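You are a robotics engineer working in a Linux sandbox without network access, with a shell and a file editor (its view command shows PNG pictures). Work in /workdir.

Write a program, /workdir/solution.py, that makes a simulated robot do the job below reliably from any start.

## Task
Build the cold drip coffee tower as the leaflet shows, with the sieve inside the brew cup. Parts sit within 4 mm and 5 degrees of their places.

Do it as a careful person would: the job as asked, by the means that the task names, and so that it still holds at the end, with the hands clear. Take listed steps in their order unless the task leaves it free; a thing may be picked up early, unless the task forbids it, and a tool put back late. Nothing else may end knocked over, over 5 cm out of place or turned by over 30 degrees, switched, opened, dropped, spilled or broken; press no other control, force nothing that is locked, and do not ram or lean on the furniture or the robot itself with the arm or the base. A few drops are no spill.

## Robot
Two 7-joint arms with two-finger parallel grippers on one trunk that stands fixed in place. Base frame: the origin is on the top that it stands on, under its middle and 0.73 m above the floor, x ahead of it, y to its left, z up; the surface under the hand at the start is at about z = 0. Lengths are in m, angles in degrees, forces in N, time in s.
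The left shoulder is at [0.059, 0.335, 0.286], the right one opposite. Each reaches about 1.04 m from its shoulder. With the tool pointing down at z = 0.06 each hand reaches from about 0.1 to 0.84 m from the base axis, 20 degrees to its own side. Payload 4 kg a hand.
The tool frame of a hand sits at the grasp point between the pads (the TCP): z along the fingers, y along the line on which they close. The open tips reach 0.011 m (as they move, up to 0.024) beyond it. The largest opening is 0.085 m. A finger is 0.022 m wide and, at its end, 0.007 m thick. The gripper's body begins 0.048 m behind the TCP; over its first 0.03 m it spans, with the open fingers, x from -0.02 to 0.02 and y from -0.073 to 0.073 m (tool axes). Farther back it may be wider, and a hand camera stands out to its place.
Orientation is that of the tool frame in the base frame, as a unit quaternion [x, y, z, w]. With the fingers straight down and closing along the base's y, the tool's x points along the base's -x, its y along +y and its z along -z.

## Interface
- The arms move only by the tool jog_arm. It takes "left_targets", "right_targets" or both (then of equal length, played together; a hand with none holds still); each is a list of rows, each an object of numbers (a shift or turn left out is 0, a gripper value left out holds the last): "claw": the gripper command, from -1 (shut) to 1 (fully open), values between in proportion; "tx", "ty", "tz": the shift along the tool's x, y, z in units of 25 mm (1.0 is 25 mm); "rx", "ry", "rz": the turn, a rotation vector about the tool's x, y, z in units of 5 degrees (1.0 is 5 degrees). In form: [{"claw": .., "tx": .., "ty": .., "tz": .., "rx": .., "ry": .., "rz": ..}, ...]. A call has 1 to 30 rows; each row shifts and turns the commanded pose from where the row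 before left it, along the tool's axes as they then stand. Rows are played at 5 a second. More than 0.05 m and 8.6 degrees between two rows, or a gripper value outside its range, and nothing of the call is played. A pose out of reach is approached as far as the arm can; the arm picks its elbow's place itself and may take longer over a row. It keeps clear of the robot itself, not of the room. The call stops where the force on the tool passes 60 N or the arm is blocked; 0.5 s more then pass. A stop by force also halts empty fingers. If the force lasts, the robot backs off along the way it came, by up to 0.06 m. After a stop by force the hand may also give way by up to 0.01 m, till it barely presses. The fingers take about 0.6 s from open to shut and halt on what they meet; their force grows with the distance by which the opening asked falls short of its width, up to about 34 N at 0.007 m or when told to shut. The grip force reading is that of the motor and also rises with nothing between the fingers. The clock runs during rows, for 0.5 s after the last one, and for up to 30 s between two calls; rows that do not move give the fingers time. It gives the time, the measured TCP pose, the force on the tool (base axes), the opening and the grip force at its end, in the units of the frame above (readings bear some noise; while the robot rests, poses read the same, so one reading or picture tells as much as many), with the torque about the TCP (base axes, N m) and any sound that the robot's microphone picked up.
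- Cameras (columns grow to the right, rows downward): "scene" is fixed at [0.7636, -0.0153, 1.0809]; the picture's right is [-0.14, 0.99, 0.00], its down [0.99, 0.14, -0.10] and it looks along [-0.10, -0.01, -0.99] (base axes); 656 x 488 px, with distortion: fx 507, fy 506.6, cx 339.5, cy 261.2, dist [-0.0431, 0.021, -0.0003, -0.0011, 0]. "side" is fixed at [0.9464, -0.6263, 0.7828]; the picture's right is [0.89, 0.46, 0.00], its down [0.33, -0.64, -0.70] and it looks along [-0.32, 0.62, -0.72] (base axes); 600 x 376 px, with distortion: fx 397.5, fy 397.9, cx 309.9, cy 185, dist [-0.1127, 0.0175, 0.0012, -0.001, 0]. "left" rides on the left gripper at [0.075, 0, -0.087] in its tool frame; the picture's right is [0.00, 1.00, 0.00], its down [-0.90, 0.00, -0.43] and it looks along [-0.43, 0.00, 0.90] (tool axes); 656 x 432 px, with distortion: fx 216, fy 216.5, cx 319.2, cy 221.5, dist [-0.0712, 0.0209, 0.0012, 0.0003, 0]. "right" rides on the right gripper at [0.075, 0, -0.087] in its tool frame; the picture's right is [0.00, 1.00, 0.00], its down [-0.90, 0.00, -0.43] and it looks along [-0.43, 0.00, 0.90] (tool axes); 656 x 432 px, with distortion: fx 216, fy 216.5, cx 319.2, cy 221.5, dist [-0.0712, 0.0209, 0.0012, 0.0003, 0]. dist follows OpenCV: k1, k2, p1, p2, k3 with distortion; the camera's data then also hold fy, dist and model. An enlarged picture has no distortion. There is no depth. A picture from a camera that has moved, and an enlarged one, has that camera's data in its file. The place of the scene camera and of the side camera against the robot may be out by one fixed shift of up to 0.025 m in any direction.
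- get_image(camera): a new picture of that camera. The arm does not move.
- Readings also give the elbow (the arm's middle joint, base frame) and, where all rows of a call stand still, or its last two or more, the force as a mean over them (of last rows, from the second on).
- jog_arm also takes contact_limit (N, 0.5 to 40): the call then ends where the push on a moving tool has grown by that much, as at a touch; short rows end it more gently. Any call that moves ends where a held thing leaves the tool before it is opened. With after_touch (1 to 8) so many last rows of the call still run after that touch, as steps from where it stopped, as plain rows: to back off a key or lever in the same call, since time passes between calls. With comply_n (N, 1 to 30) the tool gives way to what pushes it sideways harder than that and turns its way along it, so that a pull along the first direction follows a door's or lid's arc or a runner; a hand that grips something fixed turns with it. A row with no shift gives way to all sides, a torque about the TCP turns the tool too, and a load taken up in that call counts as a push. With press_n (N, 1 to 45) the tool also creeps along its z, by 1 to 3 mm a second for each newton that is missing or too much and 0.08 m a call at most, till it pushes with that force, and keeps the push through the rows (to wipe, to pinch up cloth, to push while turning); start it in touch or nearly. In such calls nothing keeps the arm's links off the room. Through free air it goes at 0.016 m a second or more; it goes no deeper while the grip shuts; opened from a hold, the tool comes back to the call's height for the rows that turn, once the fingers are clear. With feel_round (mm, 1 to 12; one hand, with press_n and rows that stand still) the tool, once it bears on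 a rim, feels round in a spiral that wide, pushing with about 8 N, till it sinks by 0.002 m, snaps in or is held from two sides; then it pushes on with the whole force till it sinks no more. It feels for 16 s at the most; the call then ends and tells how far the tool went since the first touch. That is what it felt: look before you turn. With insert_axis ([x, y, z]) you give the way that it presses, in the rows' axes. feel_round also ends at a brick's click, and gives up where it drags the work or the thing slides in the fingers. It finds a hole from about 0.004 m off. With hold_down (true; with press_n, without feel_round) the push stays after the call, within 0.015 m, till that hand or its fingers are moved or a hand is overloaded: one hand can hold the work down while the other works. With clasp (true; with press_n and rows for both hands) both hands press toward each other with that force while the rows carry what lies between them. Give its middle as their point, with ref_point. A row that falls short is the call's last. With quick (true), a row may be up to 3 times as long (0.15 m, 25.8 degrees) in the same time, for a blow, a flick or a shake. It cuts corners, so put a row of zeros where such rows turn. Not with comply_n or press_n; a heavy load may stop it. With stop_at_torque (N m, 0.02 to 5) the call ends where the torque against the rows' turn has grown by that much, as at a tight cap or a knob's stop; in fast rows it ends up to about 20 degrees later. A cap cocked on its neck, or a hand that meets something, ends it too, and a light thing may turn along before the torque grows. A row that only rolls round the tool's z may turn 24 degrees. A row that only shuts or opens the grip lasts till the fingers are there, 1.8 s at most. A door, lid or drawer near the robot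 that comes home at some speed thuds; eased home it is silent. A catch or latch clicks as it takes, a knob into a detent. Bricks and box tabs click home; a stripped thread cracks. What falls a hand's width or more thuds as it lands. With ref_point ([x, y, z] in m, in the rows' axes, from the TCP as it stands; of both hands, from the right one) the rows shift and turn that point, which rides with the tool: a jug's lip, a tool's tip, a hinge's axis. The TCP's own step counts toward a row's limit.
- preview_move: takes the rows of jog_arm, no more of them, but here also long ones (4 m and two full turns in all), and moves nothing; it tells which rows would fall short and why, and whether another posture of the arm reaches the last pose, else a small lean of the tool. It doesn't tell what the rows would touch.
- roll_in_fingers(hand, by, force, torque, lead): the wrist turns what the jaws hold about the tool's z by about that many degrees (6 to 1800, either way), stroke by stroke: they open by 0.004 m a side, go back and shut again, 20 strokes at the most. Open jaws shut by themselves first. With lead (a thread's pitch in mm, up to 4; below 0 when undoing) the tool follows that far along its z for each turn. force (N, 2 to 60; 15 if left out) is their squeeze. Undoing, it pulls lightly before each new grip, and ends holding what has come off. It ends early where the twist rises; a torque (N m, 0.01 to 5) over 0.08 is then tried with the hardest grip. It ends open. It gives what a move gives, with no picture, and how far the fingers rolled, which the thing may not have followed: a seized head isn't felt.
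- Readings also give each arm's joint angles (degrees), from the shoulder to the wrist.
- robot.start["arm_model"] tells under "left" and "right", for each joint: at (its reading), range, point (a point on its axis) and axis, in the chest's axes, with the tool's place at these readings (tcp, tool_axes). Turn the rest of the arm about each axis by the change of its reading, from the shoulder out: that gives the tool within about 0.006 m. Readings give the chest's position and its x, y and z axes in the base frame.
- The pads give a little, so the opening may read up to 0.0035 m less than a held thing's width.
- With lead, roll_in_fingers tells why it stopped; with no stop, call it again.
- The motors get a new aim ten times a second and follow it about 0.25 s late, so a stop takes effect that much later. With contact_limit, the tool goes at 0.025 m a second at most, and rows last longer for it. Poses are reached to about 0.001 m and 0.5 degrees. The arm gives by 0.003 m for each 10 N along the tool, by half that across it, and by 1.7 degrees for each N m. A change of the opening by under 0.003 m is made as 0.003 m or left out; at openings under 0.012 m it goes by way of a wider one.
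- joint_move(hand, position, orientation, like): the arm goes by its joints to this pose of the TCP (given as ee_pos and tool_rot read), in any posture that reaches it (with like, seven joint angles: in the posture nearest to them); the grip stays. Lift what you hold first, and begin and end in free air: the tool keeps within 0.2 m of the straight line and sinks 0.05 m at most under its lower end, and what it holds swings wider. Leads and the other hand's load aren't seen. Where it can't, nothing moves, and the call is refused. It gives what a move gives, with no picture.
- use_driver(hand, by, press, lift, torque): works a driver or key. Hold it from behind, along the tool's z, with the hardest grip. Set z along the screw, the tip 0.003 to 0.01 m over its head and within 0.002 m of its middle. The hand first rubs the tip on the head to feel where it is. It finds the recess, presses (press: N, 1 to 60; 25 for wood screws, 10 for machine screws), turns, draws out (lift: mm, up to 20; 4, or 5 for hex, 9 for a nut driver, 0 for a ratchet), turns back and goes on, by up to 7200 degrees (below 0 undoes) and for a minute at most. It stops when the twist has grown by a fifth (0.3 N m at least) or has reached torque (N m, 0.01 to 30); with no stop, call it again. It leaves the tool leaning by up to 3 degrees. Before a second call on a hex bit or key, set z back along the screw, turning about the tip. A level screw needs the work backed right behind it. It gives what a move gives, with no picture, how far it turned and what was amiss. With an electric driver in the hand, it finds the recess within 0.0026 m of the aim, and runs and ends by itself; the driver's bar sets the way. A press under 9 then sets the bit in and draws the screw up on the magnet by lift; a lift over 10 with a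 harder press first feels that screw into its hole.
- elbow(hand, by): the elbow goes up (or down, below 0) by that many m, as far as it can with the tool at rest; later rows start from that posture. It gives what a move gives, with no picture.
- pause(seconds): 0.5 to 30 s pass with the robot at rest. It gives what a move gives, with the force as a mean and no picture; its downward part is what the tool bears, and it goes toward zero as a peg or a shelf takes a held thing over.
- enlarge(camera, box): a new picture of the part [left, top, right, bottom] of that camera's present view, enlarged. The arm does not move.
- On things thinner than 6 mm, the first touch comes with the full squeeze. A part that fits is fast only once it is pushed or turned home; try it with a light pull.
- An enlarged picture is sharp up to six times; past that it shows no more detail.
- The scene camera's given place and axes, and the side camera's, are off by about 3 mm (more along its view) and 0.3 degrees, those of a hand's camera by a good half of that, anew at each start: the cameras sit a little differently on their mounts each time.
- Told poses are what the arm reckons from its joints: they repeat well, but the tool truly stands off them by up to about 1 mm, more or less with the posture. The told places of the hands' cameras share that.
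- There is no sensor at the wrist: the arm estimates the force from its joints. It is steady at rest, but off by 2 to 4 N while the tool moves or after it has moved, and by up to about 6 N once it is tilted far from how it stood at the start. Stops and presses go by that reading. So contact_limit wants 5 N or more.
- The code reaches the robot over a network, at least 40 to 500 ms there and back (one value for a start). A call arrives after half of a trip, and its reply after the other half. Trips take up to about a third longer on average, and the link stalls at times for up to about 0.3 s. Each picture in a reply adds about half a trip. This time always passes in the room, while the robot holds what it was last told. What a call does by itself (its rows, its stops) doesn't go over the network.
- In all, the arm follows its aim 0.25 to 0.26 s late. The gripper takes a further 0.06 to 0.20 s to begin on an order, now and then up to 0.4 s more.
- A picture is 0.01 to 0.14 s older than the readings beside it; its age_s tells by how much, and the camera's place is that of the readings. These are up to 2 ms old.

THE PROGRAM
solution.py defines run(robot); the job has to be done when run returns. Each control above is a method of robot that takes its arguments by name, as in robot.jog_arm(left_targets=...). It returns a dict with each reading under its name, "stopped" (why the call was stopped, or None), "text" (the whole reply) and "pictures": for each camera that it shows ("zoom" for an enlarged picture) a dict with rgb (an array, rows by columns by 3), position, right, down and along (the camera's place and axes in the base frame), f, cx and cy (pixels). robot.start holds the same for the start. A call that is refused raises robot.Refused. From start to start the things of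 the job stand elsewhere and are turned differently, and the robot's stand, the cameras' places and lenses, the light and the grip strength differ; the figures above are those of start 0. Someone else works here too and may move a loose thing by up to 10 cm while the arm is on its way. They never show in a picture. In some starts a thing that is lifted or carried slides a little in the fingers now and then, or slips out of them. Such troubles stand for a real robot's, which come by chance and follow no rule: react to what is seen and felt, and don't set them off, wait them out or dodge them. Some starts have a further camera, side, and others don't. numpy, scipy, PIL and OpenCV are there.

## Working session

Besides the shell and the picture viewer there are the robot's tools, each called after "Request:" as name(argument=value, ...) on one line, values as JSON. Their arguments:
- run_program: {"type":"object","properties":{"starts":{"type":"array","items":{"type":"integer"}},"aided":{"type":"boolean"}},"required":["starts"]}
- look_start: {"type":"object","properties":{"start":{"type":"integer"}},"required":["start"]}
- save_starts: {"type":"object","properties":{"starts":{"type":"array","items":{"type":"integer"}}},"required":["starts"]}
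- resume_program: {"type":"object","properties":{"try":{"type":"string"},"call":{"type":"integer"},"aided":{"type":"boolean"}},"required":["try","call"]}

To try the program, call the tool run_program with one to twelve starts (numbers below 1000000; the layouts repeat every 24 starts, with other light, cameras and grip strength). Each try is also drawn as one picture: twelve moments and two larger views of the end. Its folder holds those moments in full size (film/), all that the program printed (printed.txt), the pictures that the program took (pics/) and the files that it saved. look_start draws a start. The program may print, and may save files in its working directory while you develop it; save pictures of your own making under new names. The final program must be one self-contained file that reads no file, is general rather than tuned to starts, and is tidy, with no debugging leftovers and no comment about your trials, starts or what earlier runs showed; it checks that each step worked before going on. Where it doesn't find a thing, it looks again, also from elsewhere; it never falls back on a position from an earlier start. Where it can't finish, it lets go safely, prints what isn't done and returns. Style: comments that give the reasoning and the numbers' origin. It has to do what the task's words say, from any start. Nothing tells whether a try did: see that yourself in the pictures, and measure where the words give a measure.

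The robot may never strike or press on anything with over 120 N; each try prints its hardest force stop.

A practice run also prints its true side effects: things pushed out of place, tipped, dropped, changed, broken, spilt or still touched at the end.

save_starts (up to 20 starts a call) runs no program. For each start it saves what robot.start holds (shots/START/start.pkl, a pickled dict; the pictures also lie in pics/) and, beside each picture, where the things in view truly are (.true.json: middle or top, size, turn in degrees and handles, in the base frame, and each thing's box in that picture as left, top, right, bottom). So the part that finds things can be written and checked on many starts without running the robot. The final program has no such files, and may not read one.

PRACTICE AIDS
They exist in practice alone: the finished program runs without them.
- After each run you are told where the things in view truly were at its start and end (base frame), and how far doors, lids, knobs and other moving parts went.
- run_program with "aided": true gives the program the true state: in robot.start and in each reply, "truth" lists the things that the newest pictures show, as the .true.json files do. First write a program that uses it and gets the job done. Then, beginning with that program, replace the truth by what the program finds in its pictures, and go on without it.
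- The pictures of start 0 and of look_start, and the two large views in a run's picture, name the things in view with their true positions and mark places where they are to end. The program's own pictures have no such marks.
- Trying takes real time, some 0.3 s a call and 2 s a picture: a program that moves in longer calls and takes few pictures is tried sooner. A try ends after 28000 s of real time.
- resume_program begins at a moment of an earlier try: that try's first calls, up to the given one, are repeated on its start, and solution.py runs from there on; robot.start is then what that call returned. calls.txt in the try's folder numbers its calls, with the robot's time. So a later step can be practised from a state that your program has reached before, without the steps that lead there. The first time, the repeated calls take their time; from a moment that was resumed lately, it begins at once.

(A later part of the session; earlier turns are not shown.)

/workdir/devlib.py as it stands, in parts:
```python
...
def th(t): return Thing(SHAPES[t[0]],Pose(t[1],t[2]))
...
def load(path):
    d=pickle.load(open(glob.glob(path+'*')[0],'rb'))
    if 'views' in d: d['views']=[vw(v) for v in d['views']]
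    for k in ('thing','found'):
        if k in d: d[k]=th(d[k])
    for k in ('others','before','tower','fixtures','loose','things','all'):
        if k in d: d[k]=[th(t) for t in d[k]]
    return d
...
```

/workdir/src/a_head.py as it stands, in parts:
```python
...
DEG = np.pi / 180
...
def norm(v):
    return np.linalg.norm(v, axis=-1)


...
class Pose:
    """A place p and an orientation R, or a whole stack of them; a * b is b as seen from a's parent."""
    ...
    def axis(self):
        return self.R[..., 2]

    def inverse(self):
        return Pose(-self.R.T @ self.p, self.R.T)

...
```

```bash
cd /workdir; ls runs; ls runs/014_start2 | head -30; tail -90 runs/014_start2/log.txt | cut -c1-230; cat devlib.py
```

```text
001_start0
004_start2
005_start2
006_start2
007_start2
008_start20
009_start2
010_start2
012_start2
012_start28
013_start2
014_start2
calls.txt
d001_gather.pkl
d002_loc_carafe.pkl
d003_loc_carafe.pkl
d004_loc_carafe.pkl
d005_loc_carafe.pkl
d006_loc_carafe.pkl
d007_loc_carafe.pkl
d008_loc_long_post.pkl
d009_loc_long_post.pkl
d010_loc_long_post.pkl
d011_loc_long_post.pkl
d012_loc_long_post.pkl
d013_loc_long_post.pkl
d014_loc_long_post.pkl
d015_loc_long_post.pkl
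d016_loc_long_post.pkl
d017_loc_long_post.pkl
d018_loc_long_post.pkl
d019_loc_long_post.pkl
d020_loc_long_post.pkl
d021_loc_long_post.pkl
d022_loc_long_post.pkl
d023_loc_long_post.pkl
d024_loc_long_post.pkl
d025_loc_long_post.pkl
d026_loc_ring.pkl
d027_loc_ring.pkl
d028_loc_ring.pkl
d029_loc_ring.pkl
1080.8   feel left left 70.2 F [ 0.4 -1.1 -0.3] j [33 22 -6 62  4 71  8] stopped in row 13 (left hand): the force on the tool changed by as much as was asked; the commanded pose now lies on the row's line, as far along as the tool
1080.8   locate d107 rod [550.8 -27.8 323.8] tilt 0.5 moved [-0.08 -0.28  0.58] 0.3deg agr [0.68 0.61] shifts [ 1.03 -0.85  0.41] [-0.27  0.22  0.41] 0.2s
1080.8   insert False miss 70.9
1084.9   locate d108 rod [550.6 -27.9 348.3] tilt 0.6 moved [-0.31  0.31 -0.88] 0.3deg agr [0.68 0.61] shifts [ 0.84 -0.73  0.51] [-0.22  0.19  0.41] 0.3s
1088.0   locate d109 rod [549.8 -28.3 339.9] tilt 0.2 moved [-0.1  -0.18 -0.33] 0.1deg agr [0.65 0.6 ] shifts [ 0.92 -0.83  0.3 ] [-0.32  0.29  0.43] 0.2s
1095.6   feel left left 69.5 F [-0.7  0.9 -0.2] j [33 22 -6 61  5 72  8] stopped in row 12 (left hand): the force on the tool changed by as much as was asked; the commanded pose now lies on the row's line, as far along as the tool
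1095.6   locate d110 rod [550.2 -31.5 323. ] tilt 1.4 moved [ 0.39 -0.94  0.48] 1.2deg agr [0.65 0.59] shifts [ 0.77 -0.8   0.43] [-0.24  0.25  0.4 ] 0.3s
1095.6   insert False miss 70.2
1099.6 TROUBLE the rod does not go in
1106.4     move left [0.42 0.52 0.48] err 2.4 mm 0.51 deg j [-23   7  29  73 -29  98  94] pred [-28  97  93] strain 0.06
1112.4   confirm - []  []
1122.5   grip right 85.0 -> 85.1 0.1
1122.5   locate d111 rod [556.1 -32.  365. ] tilt 5.5 moved [ 2.94 -1.   -0.94] 4.9deg agr [0.58 0.58] shifts [ 0.68 -0.36  0.44] [-0.18  0.1   0.47] 0.3s
1127.1   locate d112 rod [549.3 -27.9 348.2] tilt 2.6 moved [ 0.15 -1.83  7.94] 2.4deg agr [0.6  0.69] shifts [ 0.57 -0.32  0.09] [-0.22  0.12  0.48] 0.2s
1130.3   locate d113 rod [550.8 -29.3 340. ] tilt 0.7 moved [ 0.45 -0.77  0.13] 0.9deg agr [0.6  0.68] shifts [ 0.43 -0.43  0.21] [-0.15  0.15  0.5 ] 0.2s
1136.9   feel left left 77.3 F [ 0.  -0.4 -1.5] j [34 26 -7 54  6 80  8] stopped in row 8 (left hand): the force on the tool changed by as much as was asked; the commanded pose now lies on the row's line, as far along as the tool 
1136.9   locate d114 rod [549.1 -26.2 330.4] tilt 0.7 moved [0.06 0.54 0.14] 0.8deg agr [0.58 0.68] shifts [ 0.58 -0.67  0.1 ] [-0.21  0.24  0.37] 0.4s
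1136.9   insert False miss 77.5
1141.3   locate d115 rod [550.4 -27.3 348.2] tilt 0.1 moved [ 0.01 -0.26  0.09] 0.6deg agr [0.62 0.67] shifts [ 0.29 -0.42  0.13] [-0.1   0.15  0.39] 0.4s
1146.7   locate d116 rod [549.2 -25.7 340.6] tilt 1.2 moved [-0.12  0.89 -0.16] 1.1deg agr [0.59 0.7 ] shifts [ 0.51 -0.5   0.17] [-0.19  0.18  0.37] 0.3s
1149.2   locate d117 rod [550.6 -28.9 339.6] tilt 0.8 moved [ 0.22 -0.68 -0.17] 0.8deg agr [0.6 0.7] shifts [ 0.46 -0.5   0.23] [-0.16  0.17  0.39] 0.3s
1154.7   feel left left 77.2 F [0.2 0.3 0. ] j [34 25 -7 54  6 79  8] stopped in row 8 (left hand): the force on the tool changed by as much as was asked; the commanded pose now lies on the row's line, as far along as the tool got
1154.7   locate d118 rod [549.6 -27.9 330.4] tilt 0.3 moved [-0.27  0.    0.19] 0.1deg agr [0.55 0.65] shifts [ 0.47 -0.61  0.06] [-0.16  0.21  0.31] 0.2s
1154.7   insert False miss 77.4
1158.3   locate d119 rod [549.3 -28.  349.1] tilt 0.3 moved [ 0.18 -0.08 -0.22] 0.2deg agr [0.56 0.68] shifts [ 0.67 -0.73  0.14] [-0.23  0.25  0.31] 0.3s
1161.6   locate d120 rod [551.  -29.9 339.6] tilt 1.2 moved [ 0.2  -0.8   0.12] 1.2deg agr [0.58 0.69] shifts [ 0.67 -0.74 -0.  ] [-0.23  0.25  0.33] 0.2s
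1168.1   feel left left 76.7 F [-0.4 -0.9  0. ] j [34 26 -7 53  7 80  8] stopped in row 8 (left hand): the force on the tool changed by as much as was asked; the commanded pose now lies on the row's line, as far along as the tool 
1168.1   locate d121 rod [550.5 -27.3 329.6] tilt 0.4 moved [ 0.01 -0.11 -0.11] 0.3deg agr [0.58 0.66] shifts [ 0.47 -0.8   0.08] [-0.17  0.29  0.27] 0.2s
1168.1   insert False miss 76.6
1171.6   locate d122 rod [551.1 -26.1 349.2] tilt 0.6 moved [-0.46  0.33 -0.02] 0.7deg agr [0.57 0.72] shifts [ 0.56 -0.66  0.44] [-0.2   0.24  0.29] 0.3s
1176.9   locate d123 rod [550.4 -27.8 339.6] tilt 0.1 moved [ 0.17  0.03 -0.01] 0.3deg agr [0.56 0.69] shifts [ 0.66 -0.66  0.26] [-0.24  0.23  0.3 ] 0.8s
1185.2   feel left left 76.8 F [ 0.7  0.8 -2. ] j [34 25 -7 55  7 79  7] stopped in row 9 (left hand): the force on the tool changed by as much as was asked; the commanded pose now lies on the row's line, as far along as the tool 
1185.2   locate d124 rod [549.3 -25.5 330. ] tilt 0.7 moved [-0.06  0.29  0.07] 0.6deg agr [0.6  0.68] shifts [ 0.58 -0.93  0.33] [-0.2   0.32  0.23] 0.7s
1185.2   insert False miss 77.0
1190.0   locate d125 rod [548.7 -26.2 348.9] tilt 0.2 moved [ 0.15 -0.09 -0.01] 0.2deg agr [0.59 0.67] shifts [ 0.66 -0.84  0.25] [-0.24  0.31  0.3 ] 0.3s
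1193.2   locate d126 rod [550.3 -29.1 340.7] tilt 0.5 moved [ 0.05 -0.46  0.14] 0.6deg agr [0.58 0.7 ] shifts [ 0.52 -0.82  0.01] [-0.18  0.29  0.25] 0.4s
1200.0   feel left left 76.9 F [ 0.2 -1.   0. ] j [34 26 -7 54  7 80  7] stopped in row 8 (left hand): the force on the tool changed by as much as was asked; the commanded pose now lies on the row's line, as far along as the tool 
1200.0   locate d127 rod [548.9 -26.9 329.9] tilt 1.4 moved [-0.3   1.07 -0.03] 1.5deg agr [0.6  0.68] shifts [ 0.76 -0.82  0.07] [-0.27  0.29  0.19] 0.4s
1200.0   insert False miss 77.1
1204.4 TROUBLE the rod does not go in
1211.2     move left [0.42 0.52 0.48] err 2.5 mm 0.00 deg j [-22   6  25  72 -24  96  91] pred [-23  95  90] strain 0.00
1216.8   confirm - []  []
1228.1   feel left left 33.5 F [ 0.5 -1.  -0.4] j [ 16  52   2  61 -29  54  75] stopped in row 7 (left hand): the force on the tool changed by as much as was asked; the commanded pose now lies on the row's line, as far along as th
1229.5   grip left 24.0 -> 24.4 0.1
1234.1 TROUBLE the rod was held badly
1237.9     move left [0.42 0.52 0.34] err 3.7 mm 0.42 deg j [-9 13 25 86 -5 82 63] pred [-4 82 62] strain 0.00
1237.9   confirm - [('rod', 0.61)]  []
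1237.9 CHOOSE ('left', 'rod [704.9  24.2  37.8] tilt 6.5', 'tilt 30', array([  4.72,   0.  , 109.68]), 'slack', 0.008, 'cost 3.31') 1.9s
1241.6   grip left 32.0 -> 32.5 0.1
1247.8   locate d128 rod [710.3  31.4  33.5] tilt 7.3 moved [ 4.42  8.17 -4.4 ] 1.6deg agr [0.25 0.49] shifts [0. 0. 0.] [0. 0. 0.] 0.3s
1247.8   locate d129 rod [711.3  30.   34.1] tilt 8.0 moved [ 0.44 -0.62  0.56] 1.0deg agr [0.22 0.47] shifts [0. 0. 0.] [0. 0. 0.] 0.2s
1247.8 TROUBLE the rod is not where it was seen
1252.3   confirm - []  []
1252.3 gather d130 1.0s missing []
1252.3     rod [698.   25.9   8.2] tilt 0.0 0.68
1252.3 CHOOSE ('left', 'rod [698.   25.9   8.2] tilt 0.0', 'tilt 30', array([  4.72,   0.  , 115.68]), 'slack', 0.008, 'cost 5.09') 3.3s
1258.1   grip left 32.0 -> 32.5 0.2
1263.7   locate d131 rod [701.4  39.9  -7.9] tilt 1.2 moved [  2.9   13.13 -16.05] 1.2deg agr [0.22 0.48] shifts [0. 0. 0.] [0. 0. 0.] 0.3s
1263.7   locate d132 rod [708.3  41.4  -7.3] tilt 5.1 moved [3.37 0.76 0.38] 4.3deg agr [0.22 0.53] shifts [0. 0. 0.] [0. 0. 0.] 0.2s
1263.7 TROUBLE the rod is not where it was seen
1268.4   confirm - []  []
1268.4 gather d133 1.2s missing []
1268.4     rod [698.   25.9   8.2] tilt 0.0 0.69
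1268.4 CHOOSE ('left', 'rod [698.   25.9   8.2] tilt 0.0', 'tilt 30', array([  4.72,   0.  , 115.68]), 'slack', 0.008, 'cost 5.09') 3.7s
1274.8   grip left 32.0 -> 32.5 0.1
1278.5     move left [0.65 0.13 0.22] err 2.7 mm 0.20 deg j [  4  44  -1  65 -31  72  95] pred [-29  71  94] strain 0.00
1280.5   locate d134 rod [705.2  36.2  -5.3] tilt 2.5 moved [  8.83   9.02 -13.53] 2.5deg agr [0.31 0.4 ] shifts [0. 0. 0.] [0. 0. 0.] 0.4s
1280.5   locate d135 rod [704.6  36.6  -5.4] tilt 3.0 moved [-0.27  0.16 -0.12] 0.5deg agr [0.3 0.4] shifts [0. 0. 0.] [0. 0. 0.] 0.2s
1280.5 TROUBLE the rod is not where it was seen
1285.4   confirm - []  []
1285.4 gather d136 1.0s missing []
1285.4     rod [698.   25.8   8.1] tilt 0.0 0.67
1285.4 CHOOSE ('left', 'rod [698.   25.8   8.1] tilt 0.0', 'tilt 45', array([-10.68,   0.  , 111.18]), 'slack', 0.008, 'cost 5.59') 2.9s
1290.8   grip left 32.0 -> 32.5 0.1
1300.6   locate d137 rod [709.2  19.8  -7.5] tilt 1.5 moved [ 10.22  -5.12 -15.65] 1.5deg agr [0.39 0.24] shifts [0. 0. 0.] [0. 0. 0.] 0.4s
1300.6   locate d138 rod [709.4  18.   -7.5] tilt 2.5 moved [ 0.09 -0.97 -0.05] 1.1deg agr [0.39 0.23] shifts [0. 0. 0.] [0. 0. 0.] 0.3s
1300.6 TROUBLE the rod is not where it was seen
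1306.3     move left [0.42 0.52 0.34] err 2.3 mm 0.29 deg j [-8 14 26 85 -6 82 65] pred [-5 82 63] strain 0.00
1306.3   confirm - []  []
1306.3 gather d139 0.9s missing []
1306.3     rod [711.7  37.1   8. ] tilt 0.0 0.63
1306.3 CHOOSE ('left', 'rod [711.7  37.1   8. ] tilt 0.0', 'tilt 30', array([  4.72,   0.  , 115.68]), 'slack', 0.008, 'cost 5.09') 2.5s
1311.2   grip left 32.0 -> 32.5 0.1
1317.1   locate d140 rod [708.5  38.8  12.3] tilt 2.1 moved [-1.75  2.75  4.2 ] 2.1deg agr [0.4 0.5] shifts [0. 0. 0.] [0. 0. 0.] 0.3s
1317.1   locate d141 rod [707.9  38.5  12.4] tilt 2.6 moved [-0.29 -0.13  0.14] 0.5deg agr [0.41 0.49] shifts [0. 0. 0.] [0. 0. 0.] 0.1s
1323.7   feel left left 0.9 F [ 1.3 -0.5 -1.2] j [ 12  56   2  59 -36  59  80] 
1327.9   grip left 0.0 -> 0.0 32.2
1329.0   grip left 32.0 -> 31.9 0.0
1331.8 TROUBLE the rod was not between the fingers
1335.6 END real 1865
import pickle,glob,json,sys,time,os
for f in sorted(glob.glob('/workdir/src/*.py')): exec(compile(open(f).read(),f,'exec'))
from PIL import Image,ImageDraw
np.set_printoptions(precision=4,suppress=True,linewidth=200)
def overlay(view,things,others=(),up=1,gamma=0.7,label='',sp=5):
    im=cv2.resize((view.rgb**gamma*255).astype(np.uint8),None,fx=up,fy=up,interpolation=cv2.INTER_CUBIC)
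    if things:
        pts,tg=view.marks(things,others,sp); px=view.project(pts)
        m,_,w=view.misses(pts,tg,things[0].middle,2.5)
        for p,cc in zip(px,w):
            cv2.circle(im,tuple(np.round(((p+0.5)*up-0.5)*16).astype(int)),int(12*up**0.5),(0,0,255) if cc>0.4 else (255,0,0),-1,cv2.LINE_AA,4)
    cv2.putText(im,label,(3,14),0,0.5,(255,255,0),1)
    return im
def sheet(ims,cols,out='pics/m.png',maxw=2000):
    w=max(i.shape[1] for i in ims);h=max(i.shape[0] for i in ims)
    W=np.zeros((h*((len(ims)+cols-1)//cols),w*cols,3),np.uint8)
    for k,i in enumerate(ims): W[h*(k//cols):h*(k//cols)+i.shape[0],w*(k%cols):w*(k%cols)+i.shape[1]]=i
    W=Image.fromarray(W)
    if W.width>maxw: W=W.resize((maxw,int(W.height*maxw/W.width)),Image.LANCZOS)
    W.save(out)
def fitcircle(views,thing,r,z,freez=True,reach=6,others=()):
    pose=thing.pose
    for rc in(reach,4,3,2,2):
        A=[];B=[]
        for v in views:
            w=around(90); P=pose.at(UP*z+r*w)
            # visibility is judged at the model's nearest corner
            c=thing.shape.outline[np.argmin(norm(thing.shape.outline-(r,z)))]
            ok=v.shows(pose.at(UP*c[1]+c[0]*w),[thing,*others])&v.frames(P)
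            P=P[ok];w=w[ok]@pose.R.T
            if not len(P): continue
            m,S,W=v.misses(P,np.cross(pose.axis,w),pose.p,rc); g=S[:,:3]; W=np.sqrt(W)
            A.append(np.c_[(g*w).sum(1),g@pose.axis]*W[:,None]);B.append(m*W)
        if not A: return None
        A=np.concatenate(A);B=np.concatenate(B)
        if not freez: A[:,1]=0
        x=np.linalg.solve(A.T@A+np.eye(2)*1e5,A.T@B); r+=x[0];z+=x[1]
    return round(float(r*1000),2),round(float(z*1000),2),round(float(np.std(B-A@x)),2),len(B)

SHAPES={s.name:s for s in (BASE,CARAFE,LONG_POST,RING,CUP,SIEVE,DISH,SHORT_POST,RESERVOIR,LID,ROD,STAND,RACK,BLOCK,BARS)}
TRUE={'long post':LONG_POST,'short post':SHORT_POST,'wooden ring':RING,'small carafe':CARAFE,'steel brew cup':CUP,'coffee sieve':SIEVE,'white drip dish':DISH,'blue water reservoir':RESERVOIR,'reservoir lid':LID,'brass valve rod':ROD}
class FakeRobot:
    def __init__(s,start): s.start=start
def shot(n,cam='scene',up=1):
    st=pickle.load(open(f'/workdir/shots/{n}/start.pkl','rb')); p=dict(st['pictures'][cam]); c=Camera(FakeRobot(st),cam)
    K=np.array([[p['f'],0,p['cx']],[0,p.get('fy',p['f']),p['cy']],[0,0,1]]); h,w=p['rgb'].shape[:2]
    N=np.array([[p['f']*up,0,(p['cx']+.5)*up-.5],[0,p['f']*up,(p['cy']+.5)*up-.5],[0,0,1]])
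    m=cv2.initUndistortRectifyMap(K,np.array(p.get('dist',[0]*5),float),None,N,(int(w*up),int(h*up)),cv2.CV_32FC1)
    p.update(rgb=cv2.remap(np.asarray(p['rgb']),*m,cv2.INTER_CUBIC),f=N[0,0],cx=N[0,2],cy=N[1,2])
    truth=json.load(open(f'/workdir/shots/{n}/pics/000_{cam}.true.json'))['things']
    return View(p,c),truth,st
def true_things(truth):
    out=[]
    for t in truth:
        s=TRUE.get(t['name'])
        if s and t['tilt']<3: out.append(Thing(s,Pose((*t['centre'][:2],t['foot_top_z'][0]),turn(UP*np.pi))))
    return out
class Cam: pass
def th(t): return Thing(SHAPES[t[0]],Pose(t[1],t[2]))
def vw(d,cams=None):
    c=(cams or {}).get(d['name']) or Cam(); c.name=d['name']; c.error=d['error']; c.offset=d['offset']; c.mat=d['mat']
    hands=[]
    for p,R,lo,hi in d['hands']:
        h=Hand(Pose(p,R),0.05); h.low,h.high=lo,hi; hands.append(h)
    p=dict(d['pic']); p['rgb']=cv2.imdecode(p['rgb'],cv2.IMREAD_UNCHANGED)
    v=View(p,c,hands); v.shift=d['shift']; return v
def load(path):
    d=pickle.load(open(glob.glob(path+'*')[0],'rb'))
    if 'views' in d: d['views']=[vw(v) for v in d['views']]
    for k in ('thing','found'):
        if k in d: d[k]=th(d[k])
    for k in ('others','before','tower','fixtures','loose','things','all'):
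        if k in d: d[k]=[th(t) for t in d[k]]
    return d
def zoom(run,n,cam):
    p=json.load(open(f'/workdir/runs/{run}/pics/{n:03d}_zoom.json')); p={k:np.array(v) if isinstance(v,list) else v for k,v in p.items()}
    p['rgb']=np.array(Image.open(f'/workdir/runs/{run}/pics/{n:03d}_zoom.png').convert('RGB')); return View(p,cam)
def blank(name='left'):
    c=Cam(); c.name=name; c.error=np.zeros(6); c.offset=np.zeros(3); c.mat=np.array([.62,.66,.59]); return c
```

View /workdir/start0/pics/000_side.png

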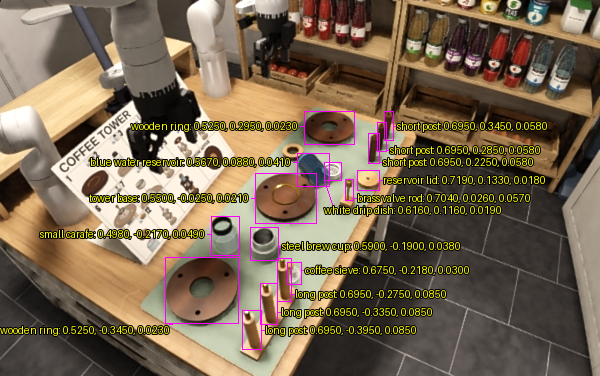

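```bash
cd /workdir; grep -n -E "rod|PLACED" runs/014_start2/log.txt | head -40 | cut -c1-220; cat sz.py; cat t12.py; ls pics | head -50
```

```text
20:  71.8     rod [698.1  38.4   8.4] tilt 0.0 0.54
38: 130.0 PLACED carafe [550.7 -26.4  28. ] tilt 0.0 cpu 8 real 165
54: 185.7 PLACED long post [580.6 -78.2  14. ] tilt 0.0 cpu 7 real 238
70: 238.1 PLACED long post [580.9  25.2  14. ] tilt 0.0 cpu 7 real 315
88: 296.8 PLACED long post [490.7 -26.8  14. ] tilt 0.0 cpu 7 real 396
104: 351.4 PLACED ring [550.1 -25.8 144. ] tilt 0.0 cpu 8 real 479
120: 407.8 PLACED cup [549.7 -27.2 121. ] tilt 0.0 cpu 8 real 558
128: 438.1   confirm - [('ring', 0.81), ('reservoir', 0.63), ('dish', 0.66), ('lid', 0.88), ('short post', 0.68), ('short post', 0.63), ('short post', 0.54), ('rod', 0.67)]  []
145: 494.1 PLACED sieve [550.6 -27.7 125.5] tilt 0.0 cpu 9 real 666
150: 510.4   confirm - [('ring', 0.37), ('reservoir', 0.62), ('lid', 0.53), ('short post', 0.79), ('short post', 0.7), ('rod', 0.08)]  []
161: 553.0 PLACED dish [550.1 -26.2 174. ] tilt 0.0 cpu 10 real 744
177: 611.1 PLACED short post [580.6 -77.4 153. ] tilt 0.0 cpu 8 real 820
193: 664.9 PLACED short post [580.2  25.4 153. ] tilt 0.0 cpu 7 real 901
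198: 677.0   confirm - [('ring', 0.44), ('lid', 0.8), ('rod', 0.53)]  []
209: 721.5 PLACED short post [490.4 -27.1 153. ] tilt 0.0 cpu 7 real 983
225: 780.1 PLACED ring [550.6 -26.3 238. ] tilt 0.0 cpu 6 real 1075
240: 844.5 PLACED reservoir [549.6 -27.2 218. ] tilt 0.0 cpu 8 real 1167
245: 860.0   confirm - [('rod', 0.43)]  []
252: 888.6   confirm - [('lid', 0.87), ('rod', 0.51)]  []
257: 897.9   confirm - [('rod', 0.41)]  []
263: 925.5   confirm - [('lid', 0.87), ('rod', 0.57)]  []
268: 935.8   confirm - [('rod', 0.46)]  []
279: 975.8 PLACED lid [550.4 -28.  315. ] tilt 0.0 cpu 7 real 1314
280: 975.8 CHOOSE ('left', 'rod [704.6  23.1   8.4] tilt 0.0', 'tilt 30', array([  4.72,   0.  , 109.68]), 'slack', 0.008, 'cost 3.31') 2.4s
282: 991.4   locate d093 rod [702.4  19.2   4.7] tilt 3.6 moved [-1.34 -0.91 -3.78] 3.6deg agr [0.65 0.76] shifts [0. 0. 0.] [0. 0. 0.] 0.4s
283: 991.4   locate d094 rod [699.8  15.5   4.2] tilt 6.3 moved [-1.28 -1.88 -0.63] 2.7deg agr [0.7 0.7] shifts [0. 0. 0.] [0. 0. 0.] 0.2s
288:1021.4   locate d095 rod [549.8 -25.6 364. ] tilt 1.3 moved [ 0.25  1.76 -0.86] 1.3deg agr [0.68 0.62] shifts [ 0.93 -0.87  0.39] [-0.29  0.27  0.34] 0.3s
289:1024.9   locate d096 rod [551.7 -29.4 339.5] tilt 0.9 moved [ 0.29 -0.85 -0.38] 1.1deg agr [0.71 0.6 ] shifts [ 0.83 -0.95  0.52] [-0.26  0.29  0.43] 0.3s
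291:1031.9   locate d097 rod [551.5 -30.7 326.7] tilt 1.8 moved [ 0.16 -1.11 -0.43] 1.5deg agr [0.75 0.61] shifts [ 0.92 -1.02  0.3 ] [-0.24  0.27  0.39] 0.2s
293:1035.3   locate d098 rod [550.9 -34.8 348.8] tilt 4.5 moved [-0.31 -2.    0.08] 2.7deg agr [0.65 0.63] shifts [ 0.93 -1.01  0.57] [-0.27  0.29  0.38] 0.2s
294:1039.2   locate d099 rod [550.3 -28.2 340.5] tilt 0.3 moved [-0.08 -0.1  -0.12] 0.1deg agr [0.67 0.6 ] shifts [ 0.98 -0.95  0.1 ] [-0.31  0.3   0.43] 0.2s
296:1046.2   locate d100 rod [550.4 -28.3 326.1] tilt 0.1 moved [-0.07  0.23  0.05] 0.3deg agr [0.67 0.59] shifts [ 0.95 -0.91  0.28] [-0.27  0.26  0.4 ] 0.2s
298:1049.7   locate d101 rod [550.8 -29.1 348.4] tilt 0.6 moved [ 0.03 -0.54 -0.47] 0.8deg agr [0.7  0.64] shifts [ 0.89 -0.9   0.43] [-0.26  0.26  0.4 ] 0.2s
299:1053.7   locate d102 rod [550.1 -31.6 339.3] tilt 2.5 moved [ 0.17 -1.6  -0.7 ] 2.4deg agr [0.7  0.62] shifts [ 0.94 -0.76  0.5 ] [-0.29  0.24  0.41] 0.2s
300:1057.0   locate d103 rod [551.1 -27.  339.9] tilt 0.5 moved [-0.1   0.19 -0.3 ] 0.2deg agr [0.64 0.57] shifts [ 0.82 -0.67  0.38] [-0.26  0.21  0.44] 0.2s
302:1064.0   locate d104 rod [551.3 -29.8 324.1] tilt 1.0 moved [ 0.2  -0.61  0.08] 0.8deg agr [0.71 0.58] shifts [ 1.04 -0.71  0.47] [-0.29  0.2   0.39] 0.2s
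304:1067.8   locate d105 rod [551.2 -29.7 348.5] tilt 0.6 moved [-0.31  0.48 -0.52] 0.5deg agr [0.67 0.6 ] shifts [ 0.99 -0.92  0.41] [-0.28  0.26  0.41] 0.3s
305:1072.8   locate d106 rod [551.3 -27.3 339.7] tilt 0.4 moved [ 0.16  0.03 -0.25] 0.2deg agr [0.7  0.57] shifts [ 0.89 -0.79  0.36] [-0.28  0.25  0.43] 0.4s
307:1080.8   locate d107 rod [550.8 -27.8 323.8] tilt 0.5 moved [-0.08 -0.28  0.58] 0.3deg agr [0.68 0.61] shifts [ 1.03 -0.85  0.41] [-0.27  0.22  0.41] 0.2s
309:1084.9   locate d108 rod [550.6 -27.9 348.3] tilt 0.6 moved [-0.31  0.31 -0.88] 0.3deg agr [0.68 0.61] shifts [ 0.84 -0.73  0.51] [-0.22  0.19  0.41] 0.3s
# sz.py run n n n : cropped, enlarged overlays
from devlib import *
ims=[]
for n in sys.argv[2:]:
    d=load(f'runs/{sys.argv[1]}/d{int(n):03d}')
    t=Thing(SHAPES[d['found'].shape.name],d['found'].pose)
    for v in d['views']:
        px=v.project(t.surroundings(3*MM)); lo,hi=px.min(0),px.max(0); c=(lo+hi)/2; h=np.max(hi-lo)/2; up=500/(2*h)
        M=np.array([[up,0,-(c[0]-h)*up],[0,up,-(c[1]-h)*up]])
        im=cv2.warpAffine((v.rgb**0.7*255).astype(np.uint8),M,(500,500),flags=cv2.INTER_CUBIC)
        pts,tg=v.marks([t],d['others'],7); m,_,w=v.misses(pts,tg,t.middle,2.5)
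        for p,cc in zip(v.project(pts),w): cv2.circle(im,tuple(np.round((p@M[:,:2].T+M[:,2])*16).astype(int)),14,(0,0,255) if cc>0.4 else (255,0,0),-1,cv2.LINE_AA,4)
        cv2.putText(im,f'{n} {v.camera.name}',(3,14),0,0.5,(255,255,0),1); ims.append(im)
sheet(ims,4)
from devlib import *
ims=[]
for n in (96,108,115):
    d=load(f'runs/014_start2/d{n:03d}'); v=d['views'][1]; t=d['found']
    # resample on the plane through the axis, square to the sight line: 8 px per mm
    ax=t.pose.axis; side=unit(np.cross(ax,v.pose.p-t.middle))
    z,x=np.meshgrid(np.arange(-15,105,1/12),np.arange(-13,13,1/12))
    P=t.pose.p+z[...,None]*MM*ax+x[...,None]*MM*side; px=v.project(P).astype(np.float32)
    im=cv2.remap((v.rgb**0.7*255).astype(np.uint8),px[...,0],px[...,1],cv2.INTER_CUBIC)
    for k in range(-10,105,5): cv2.line(im,((k+15)*12,0),((k+15)*12,14),(255,0,0)); cv2.putText(im,str(k),((k+15)*12-8,28),0,0.4,(255,255,0))
    for k in range(-10,11,2): cv2.line(im,(700,(k+13)*12),(712,(k+13)*12),(255,0,0))
    ims.append(im); print(angle(v.pose.p-t.middle,ax)/DEG)
sheet(ims,1)
m.png
m2.png
scenes0.png
scenes1.png
scenes2.png
scenes3.png
```

```bash
cd /workdir; python sz.py 014_start2 93 97 98 107
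```

```text
(no output)
```

View /workdir/pics/m.png

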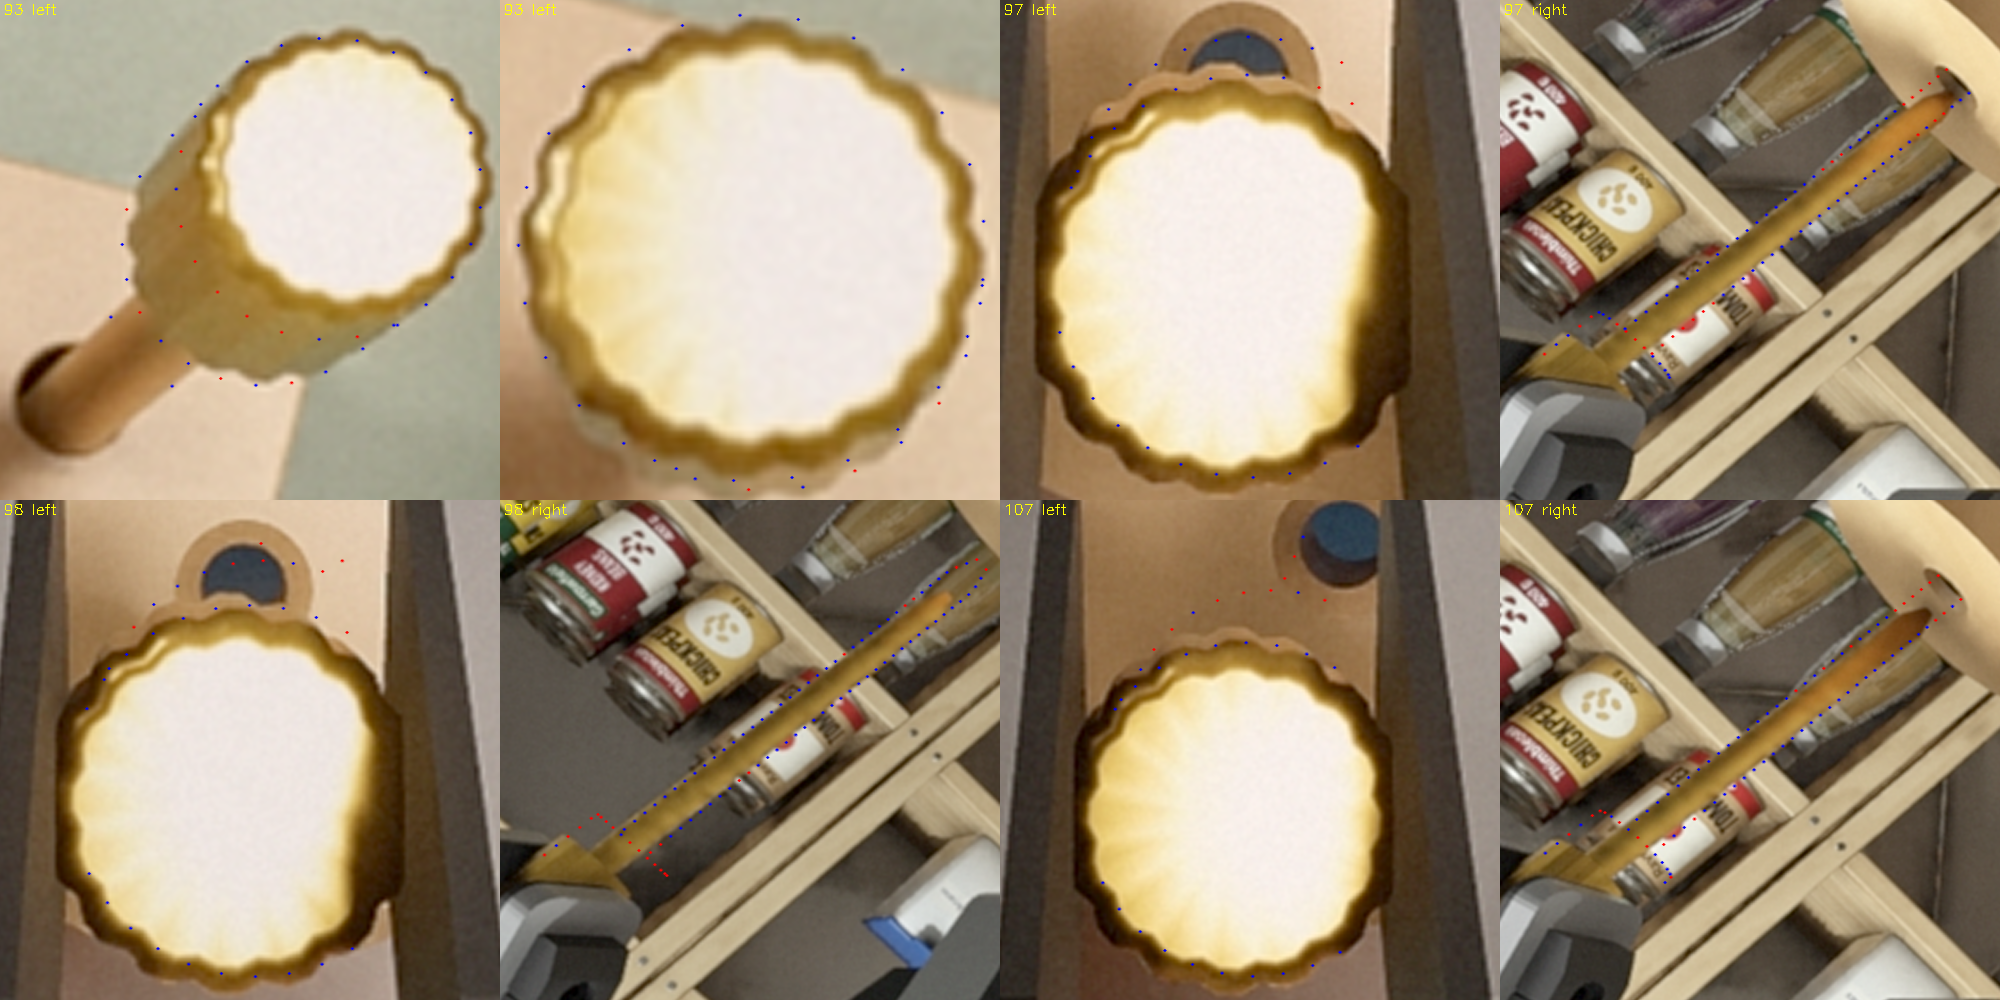

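```bash
cd /workdir; cat > t13.py <<'E'
from devlib import *
import re
for f in sorted(glob.glob(f'runs/{sys.argv[1]}/d*_loc_*.pkl')):
    d=pickle.load(open(f,'rb'))
    if d['views'][0]['name']==d['views'][1]['name']: continue
    p,R,lo,hi=d['views'][0]['hands'][0]; tool=Pose(p,R); t=th(d['found'])
    ih=tool.inverse()*t.pose
    # point of axis nearest to pad centre
    pad=np.array([0,0,0.004]); s=(pad-ih.p)@ih.axis; q=ih.p+s*ih.axis
    if norm(q)>0.07: continue
    print(f.split('/')[-1][:20].ljust(22),d['views'][0]['name'][0],'open %.1f'%((lo[0,1]+.002)*2000),'axis.y %5.1f deg'%(np.arcsin(ih.axis[1])/DEG),'swing %6.1f'%(np.arctan2(ih.axis[0],-ih.axis[2])/DEG),'x %5.1f y %5.1f s %5.1f'%(q[0]*1000,q[1]*1000,s*1000))
E
python t13.py 014_start2 | head -80
```

```text
d004_loc_carafe.pkl    r open 46.0 axis.y   0.6 deg swing    0.2 x  -0.7 y   2.7 s  82.4
d005_loc_carafe.pkl    r open 46.0 axis.y   0.7 deg swing   -0.2 x  -0.9 y   2.8 s  82.5
d006_loc_carafe.pkl    r open 46.0 axis.y   0.8 deg swing   -0.3 x  -0.9 y   2.7 s  82.7
d007_loc_carafe.pkl    r open 53.0 axis.y   0.8 deg swing   -0.2 x  -1.8 y   4.5 s 172.7
d010_loc_long_post.p   r open 22.0 axis.y   0.3 deg swing    8.0 x   0.2 y   2.4 s 121.1
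d011_loc_long_post.p   r open 22.0 axis.y   0.3 deg swing    8.0 x   0.3 y   2.4 s 121.4
d012_loc_long_post.p   r open 22.0 axis.y   0.2 deg swing    8.1 x   0.5 y   2.5 s 121.3
d013_loc_long_post.p   r open 30.0 axis.y   0.2 deg swing    8.2 x  12.6 y   3.7 s 211.2
d016_loc_long_post.p   r open 22.0 axis.y   0.3 deg swing    8.3 x  -0.1 y   2.6 s 120.2
d017_loc_long_post.p   r open 22.0 axis.y   0.2 deg swing    8.2 x  -0.3 y   2.4 s 120.2
d018_loc_long_post.p   r open 22.0 axis.y   0.3 deg swing    8.2 x  -0.4 y   2.4 s 120.5
d019_loc_long_post.p   r open 29.0 axis.y   0.6 deg swing    8.4 x  13.1 y   4.3 s 209.4
d022_loc_long_post.p   r open 22.0 axis.y   0.3 deg swing    7.9 x   0.2 y   2.6 s 119.6
d023_loc_long_post.p   r open 22.0 axis.y   0.4 deg swing    7.9 x   0.1 y   2.7 s 119.8
d024_loc_long_post.p   r open 22.0 axis.y   0.3 deg swing    7.7 x   0.1 y   2.7 s 120.2
d025_loc_long_post.p   r open 30.0 axis.y   0.5 deg swing    8.1 x  12.8 y   3.8 s 208.8
d028_loc_ring.pkl      r open 52.0 axis.y  -0.2 deg swing    0.0 x  -0.9 y  53.1 s  12.4
d029_loc_ring.pkl      r open 52.0 axis.y  -0.1 deg swing    0.1 x  -0.8 y  52.9 s  12.7
d030_loc_ring.pkl      r open 52.0 axis.y   0.0 deg swing    0.1 x  -0.4 y  52.8 s  12.8
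d031_loc_ring.pkl      r open 61.0 axis.y   0.0 deg swing    0.2 x  -0.0 y  52.3 s 103.2
d034_loc_cup.pkl       r open 52.0 axis.y   0.3 deg swing    0.2 x  -0.5 y   2.7 s  53.4
d035_loc_cup.pkl       r open 52.0 axis.y   0.3 deg swing    0.2 x  -0.7 y   2.6 s  53.4
d036_loc_cup.pkl       r open 52.0 axis.y   0.3 deg swing    0.2 x  -0.8 y   2.7 s  53.6
d037_loc_cup.pkl       r open 60.0 axis.y   0.2 deg swing    0.2 x  -0.2 y   3.4 s 144.1
d043_loc_sieve.pkl     r open 14.0 axis.y   1.0 deg swing    1.7 x   0.8 y   2.2 s  55.3
d044_loc_sieve.pkl     r open 14.0 axis.y   2.0 deg swing    0.0 x  -0.7 y   2.9 s  56.0
d045_loc_sieve.pkl     r open 14.0 axis.y   1.6 deg swing   -0.4 x  -1.6 y   2.9 s  57.1
d046_loc_sieve.pkl     r open 18.0 axis.y   1.9 deg swing   -0.2 x  -0.9 y   7.3 s 162.8
d049_loc_dish.pkl      l open 52.0 axis.y  -0.1 deg swing    0.3 x   0.9 y  -0.3 s  25.5
d050_loc_dish.pkl      l open 52.0 axis.y  -0.2 deg swing    0.1 x   0.5 y  -0.4 s  25.4
d051_loc_dish.pkl      l open 52.0 axis.y  -0.1 deg swing    0.2 x   0.3 y  -0.5 s  25.4
d052_loc_dish.pkl      l open 60.0 axis.y  -0.4 deg swing    0.3 x   1.4 y  -0.3 s 115.8
d055_loc_short_post.   l open 22.0 axis.y   0.0 deg swing   14.7 x   1.6 y  -0.8 s  74.4
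d056_loc_short_post.   l open 22.0 axis.y  -0.1 deg swing   14.7 x   1.2 y  -0.6 s  74.6
d057_loc_short_post.   l open 22.0 axis.y  -0.1 deg swing   14.8 x   1.3 y  -0.5 s  74.8
d058_loc_short_post.   l open 30.0 axis.y  -0.2 deg swing   14.7 x  23.2 y  -0.5 s 162.8
d061_loc_short_post.   l open 22.0 axis.y   0.1 deg swing    8.0 x   0.8 y  -0.2 s  74.1
d062_loc_short_post.   l open 22.0 axis.y   0.4 deg swing    7.7 x   1.1 y   0.2 s  74.3
d063_loc_short_post.   l open 22.0 axis.y   0.5 deg swing    7.9 x   0.9 y   0.0 s  74.4
d064_loc_short_post.   l open 30.0 axis.y   0.4 deg swing    8.1 x  14.0 y   1.0 s 163.9
d067_loc_short_post.   l open 22.0 axis.y   0.2 deg swing    0.1 x   0.3 y  -0.1 s  74.7
d068_loc_short_post.   l open 22.0 axis.y   0.1 deg swing   -0.0 x   0.3 y   0.1 s  74.7
d069_loc_short_post.   l open 22.0 axis.y   0.1 deg swing   -0.1 x   0.2 y   0.2 s  74.8
d070_loc_short_post.   l open 30.0 axis.y   0.1 deg swing    0.3 x   0.6 y   1.2 s 164.7
d073_loc_ring.pkl      l open 52.0 axis.y   0.2 deg swing    0.2 x   0.2 y  51.0 s  12.1
d074_loc_ring.pkl      l open 52.0 axis.y   0.1 deg swing    0.1 x   0.2 y  50.7 s  12.5
d075_loc_ring.pkl      l open 52.0 axis.y   0.2 deg swing    0.3 x   0.2 y  50.7 s  12.4
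d076_loc_ring.pkl      l open 60.0 axis.y   0.1 deg swing    0.0 x   0.1 y  50.9 s 102.5
d079_loc_reservoir.p   r open 59.0 axis.y   1.3 deg swing    8.3 x   0.8 y   2.5 s  87.5
d080_loc_reservoir.p   r open 58.0 axis.y   1.3 deg swing    8.1 x   0.9 y   2.4 s  87.8
d081_loc_reservoir.p   r open 58.0 axis.y   1.2 deg swing    8.2 x   0.8 y   2.6 s  88.0
d082_loc_reservoir.p   r open 66.0 axis.y   1.1 deg swing    8.5 x  14.4 y   4.9 s 177.4
d089_loc_lid.pkl       l open 60.0 axis.y  -0.1 deg swing   30.3 x   1.2 y   0.4 s  28.6
d090_loc_lid.pkl       l open 60.0 axis.y  -0.2 deg swing   30.2 x   1.3 y   0.5 s  28.6
d091_loc_lid.pkl       l open 60.0 axis.y  -0.5 deg swing   30.7 x   1.2 y   0.6 s  28.7
d092_loc_lid.pkl       l open 69.0 axis.y  -0.2 deg swing   31.0 x  41.1 y   0.2 s 105.5
d095_loc_rod.pkl       l open 16.0 axis.y   0.4 deg swing   31.1 x   3.2 y   2.0 s 107.1
d096_loc_rod.pkl       l open 16.0 axis.y  -0.2 deg swing   30.2 x   3.1 y   1.7 s 107.6
d097_loc_rod.pkl       l open 16.0 axis.y  -1.1 deg swing   29.0 x   3.0 y   1.5 s 108.1
d098_loc_rod.pkl       l open 16.0 axis.y  -3.3 deg swing   27.4 x   2.5 y   0.8 s 108.3
d099_loc_rod.pkl       l open 16.0 axis.y  -3.3 deg swing   27.4 x   2.4 y   0.9 s 108.4
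d100_loc_rod.pkl       l open 16.0 axis.y  -3.3 deg swing   27.7 x   2.6 y   0.8 s 108.3
d101_loc_rod.pkl       l open 16.0 axis.y  -3.9 deg swing   27.2 x   2.5 y   0.6 s 108.8
d102_loc_rod.pkl       l open 16.0 axis.y  -5.5 deg swing   25.4 x   1.9 y  -0.2 s 109.7
d103_loc_rod.pkl       l open 16.0 axis.y  -5.3 deg swing   25.4 x   1.7 y  -0.1 s 110.0
d104_loc_rod.pkl       l open 16.0 axis.y  -5.7 deg swing   24.7 x   1.7 y  -0.1 s 109.9
d105_loc_rod.pkl       l open 16.0 axis.y  -5.7 deg swing   25.2 x   1.5 y  -0.3 s 110.4
d106_loc_rod.pkl       l open 16.0 axis.y  -5.5 deg swing   25.3 x   1.6 y  -0.3 s 110.7
d107_loc_rod.pkl       l open 16.0 axis.y  -5.7 deg swing   25.0 x   1.7 y  -0.2 s 110.1
d108_loc_rod.pkl       l open 16.0 axis.y  -5.9 deg swing   25.1 x   1.4 y  -0.5 s 111.0
d109_loc_rod.pkl       l open 16.0 axis.y  -5.9 deg swing   25.1 x   1.2 y  -0.2 s 111.3
d110_loc_rod.pkl       l open 16.0 axis.y  -6.6 deg swing   24.1 x   1.2 y  -0.6 s 110.8
d111_loc_rod.pkl       l open 16.0 axis.y  -6.4 deg swing   19.1 x  -1.5 y  -1.8 s 112.0
d112_loc_rod.pkl       l open 16.0 axis.y  -6.1 deg swing   21.5 x   2.0 y  -0.2 s 104.0
d113_loc_rod.pkl       l open 16.0 axis.y  -6.3 deg swing   20.6 x   2.1 y  -0.2 s 103.9
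d114_loc_rod.pkl       l open 16.0 axis.y  -6.0 deg swing   21.3 x   2.4 y  -0.3 s 103.8
d115_loc_rod.pkl       l open 16.0 axis.y  -6.3 deg swing   20.8 x   2.2 y  -0.5 s 103.7
d116_loc_rod.pkl       l open 16.0 axis.y  -5.8 deg swing   21.8 x   2.3 y  -0.5 s 103.8
d117_loc_rod.pkl       l open 16.0 axis.y  -6.2 deg swing   21.1 x   2.3 y  -0.6 s 104.0
d118_loc_rod.pkl       l open 16.0 axis.y  -6.3 deg swing   21.1 x   2.3 y  -0.4 s 103.8
```

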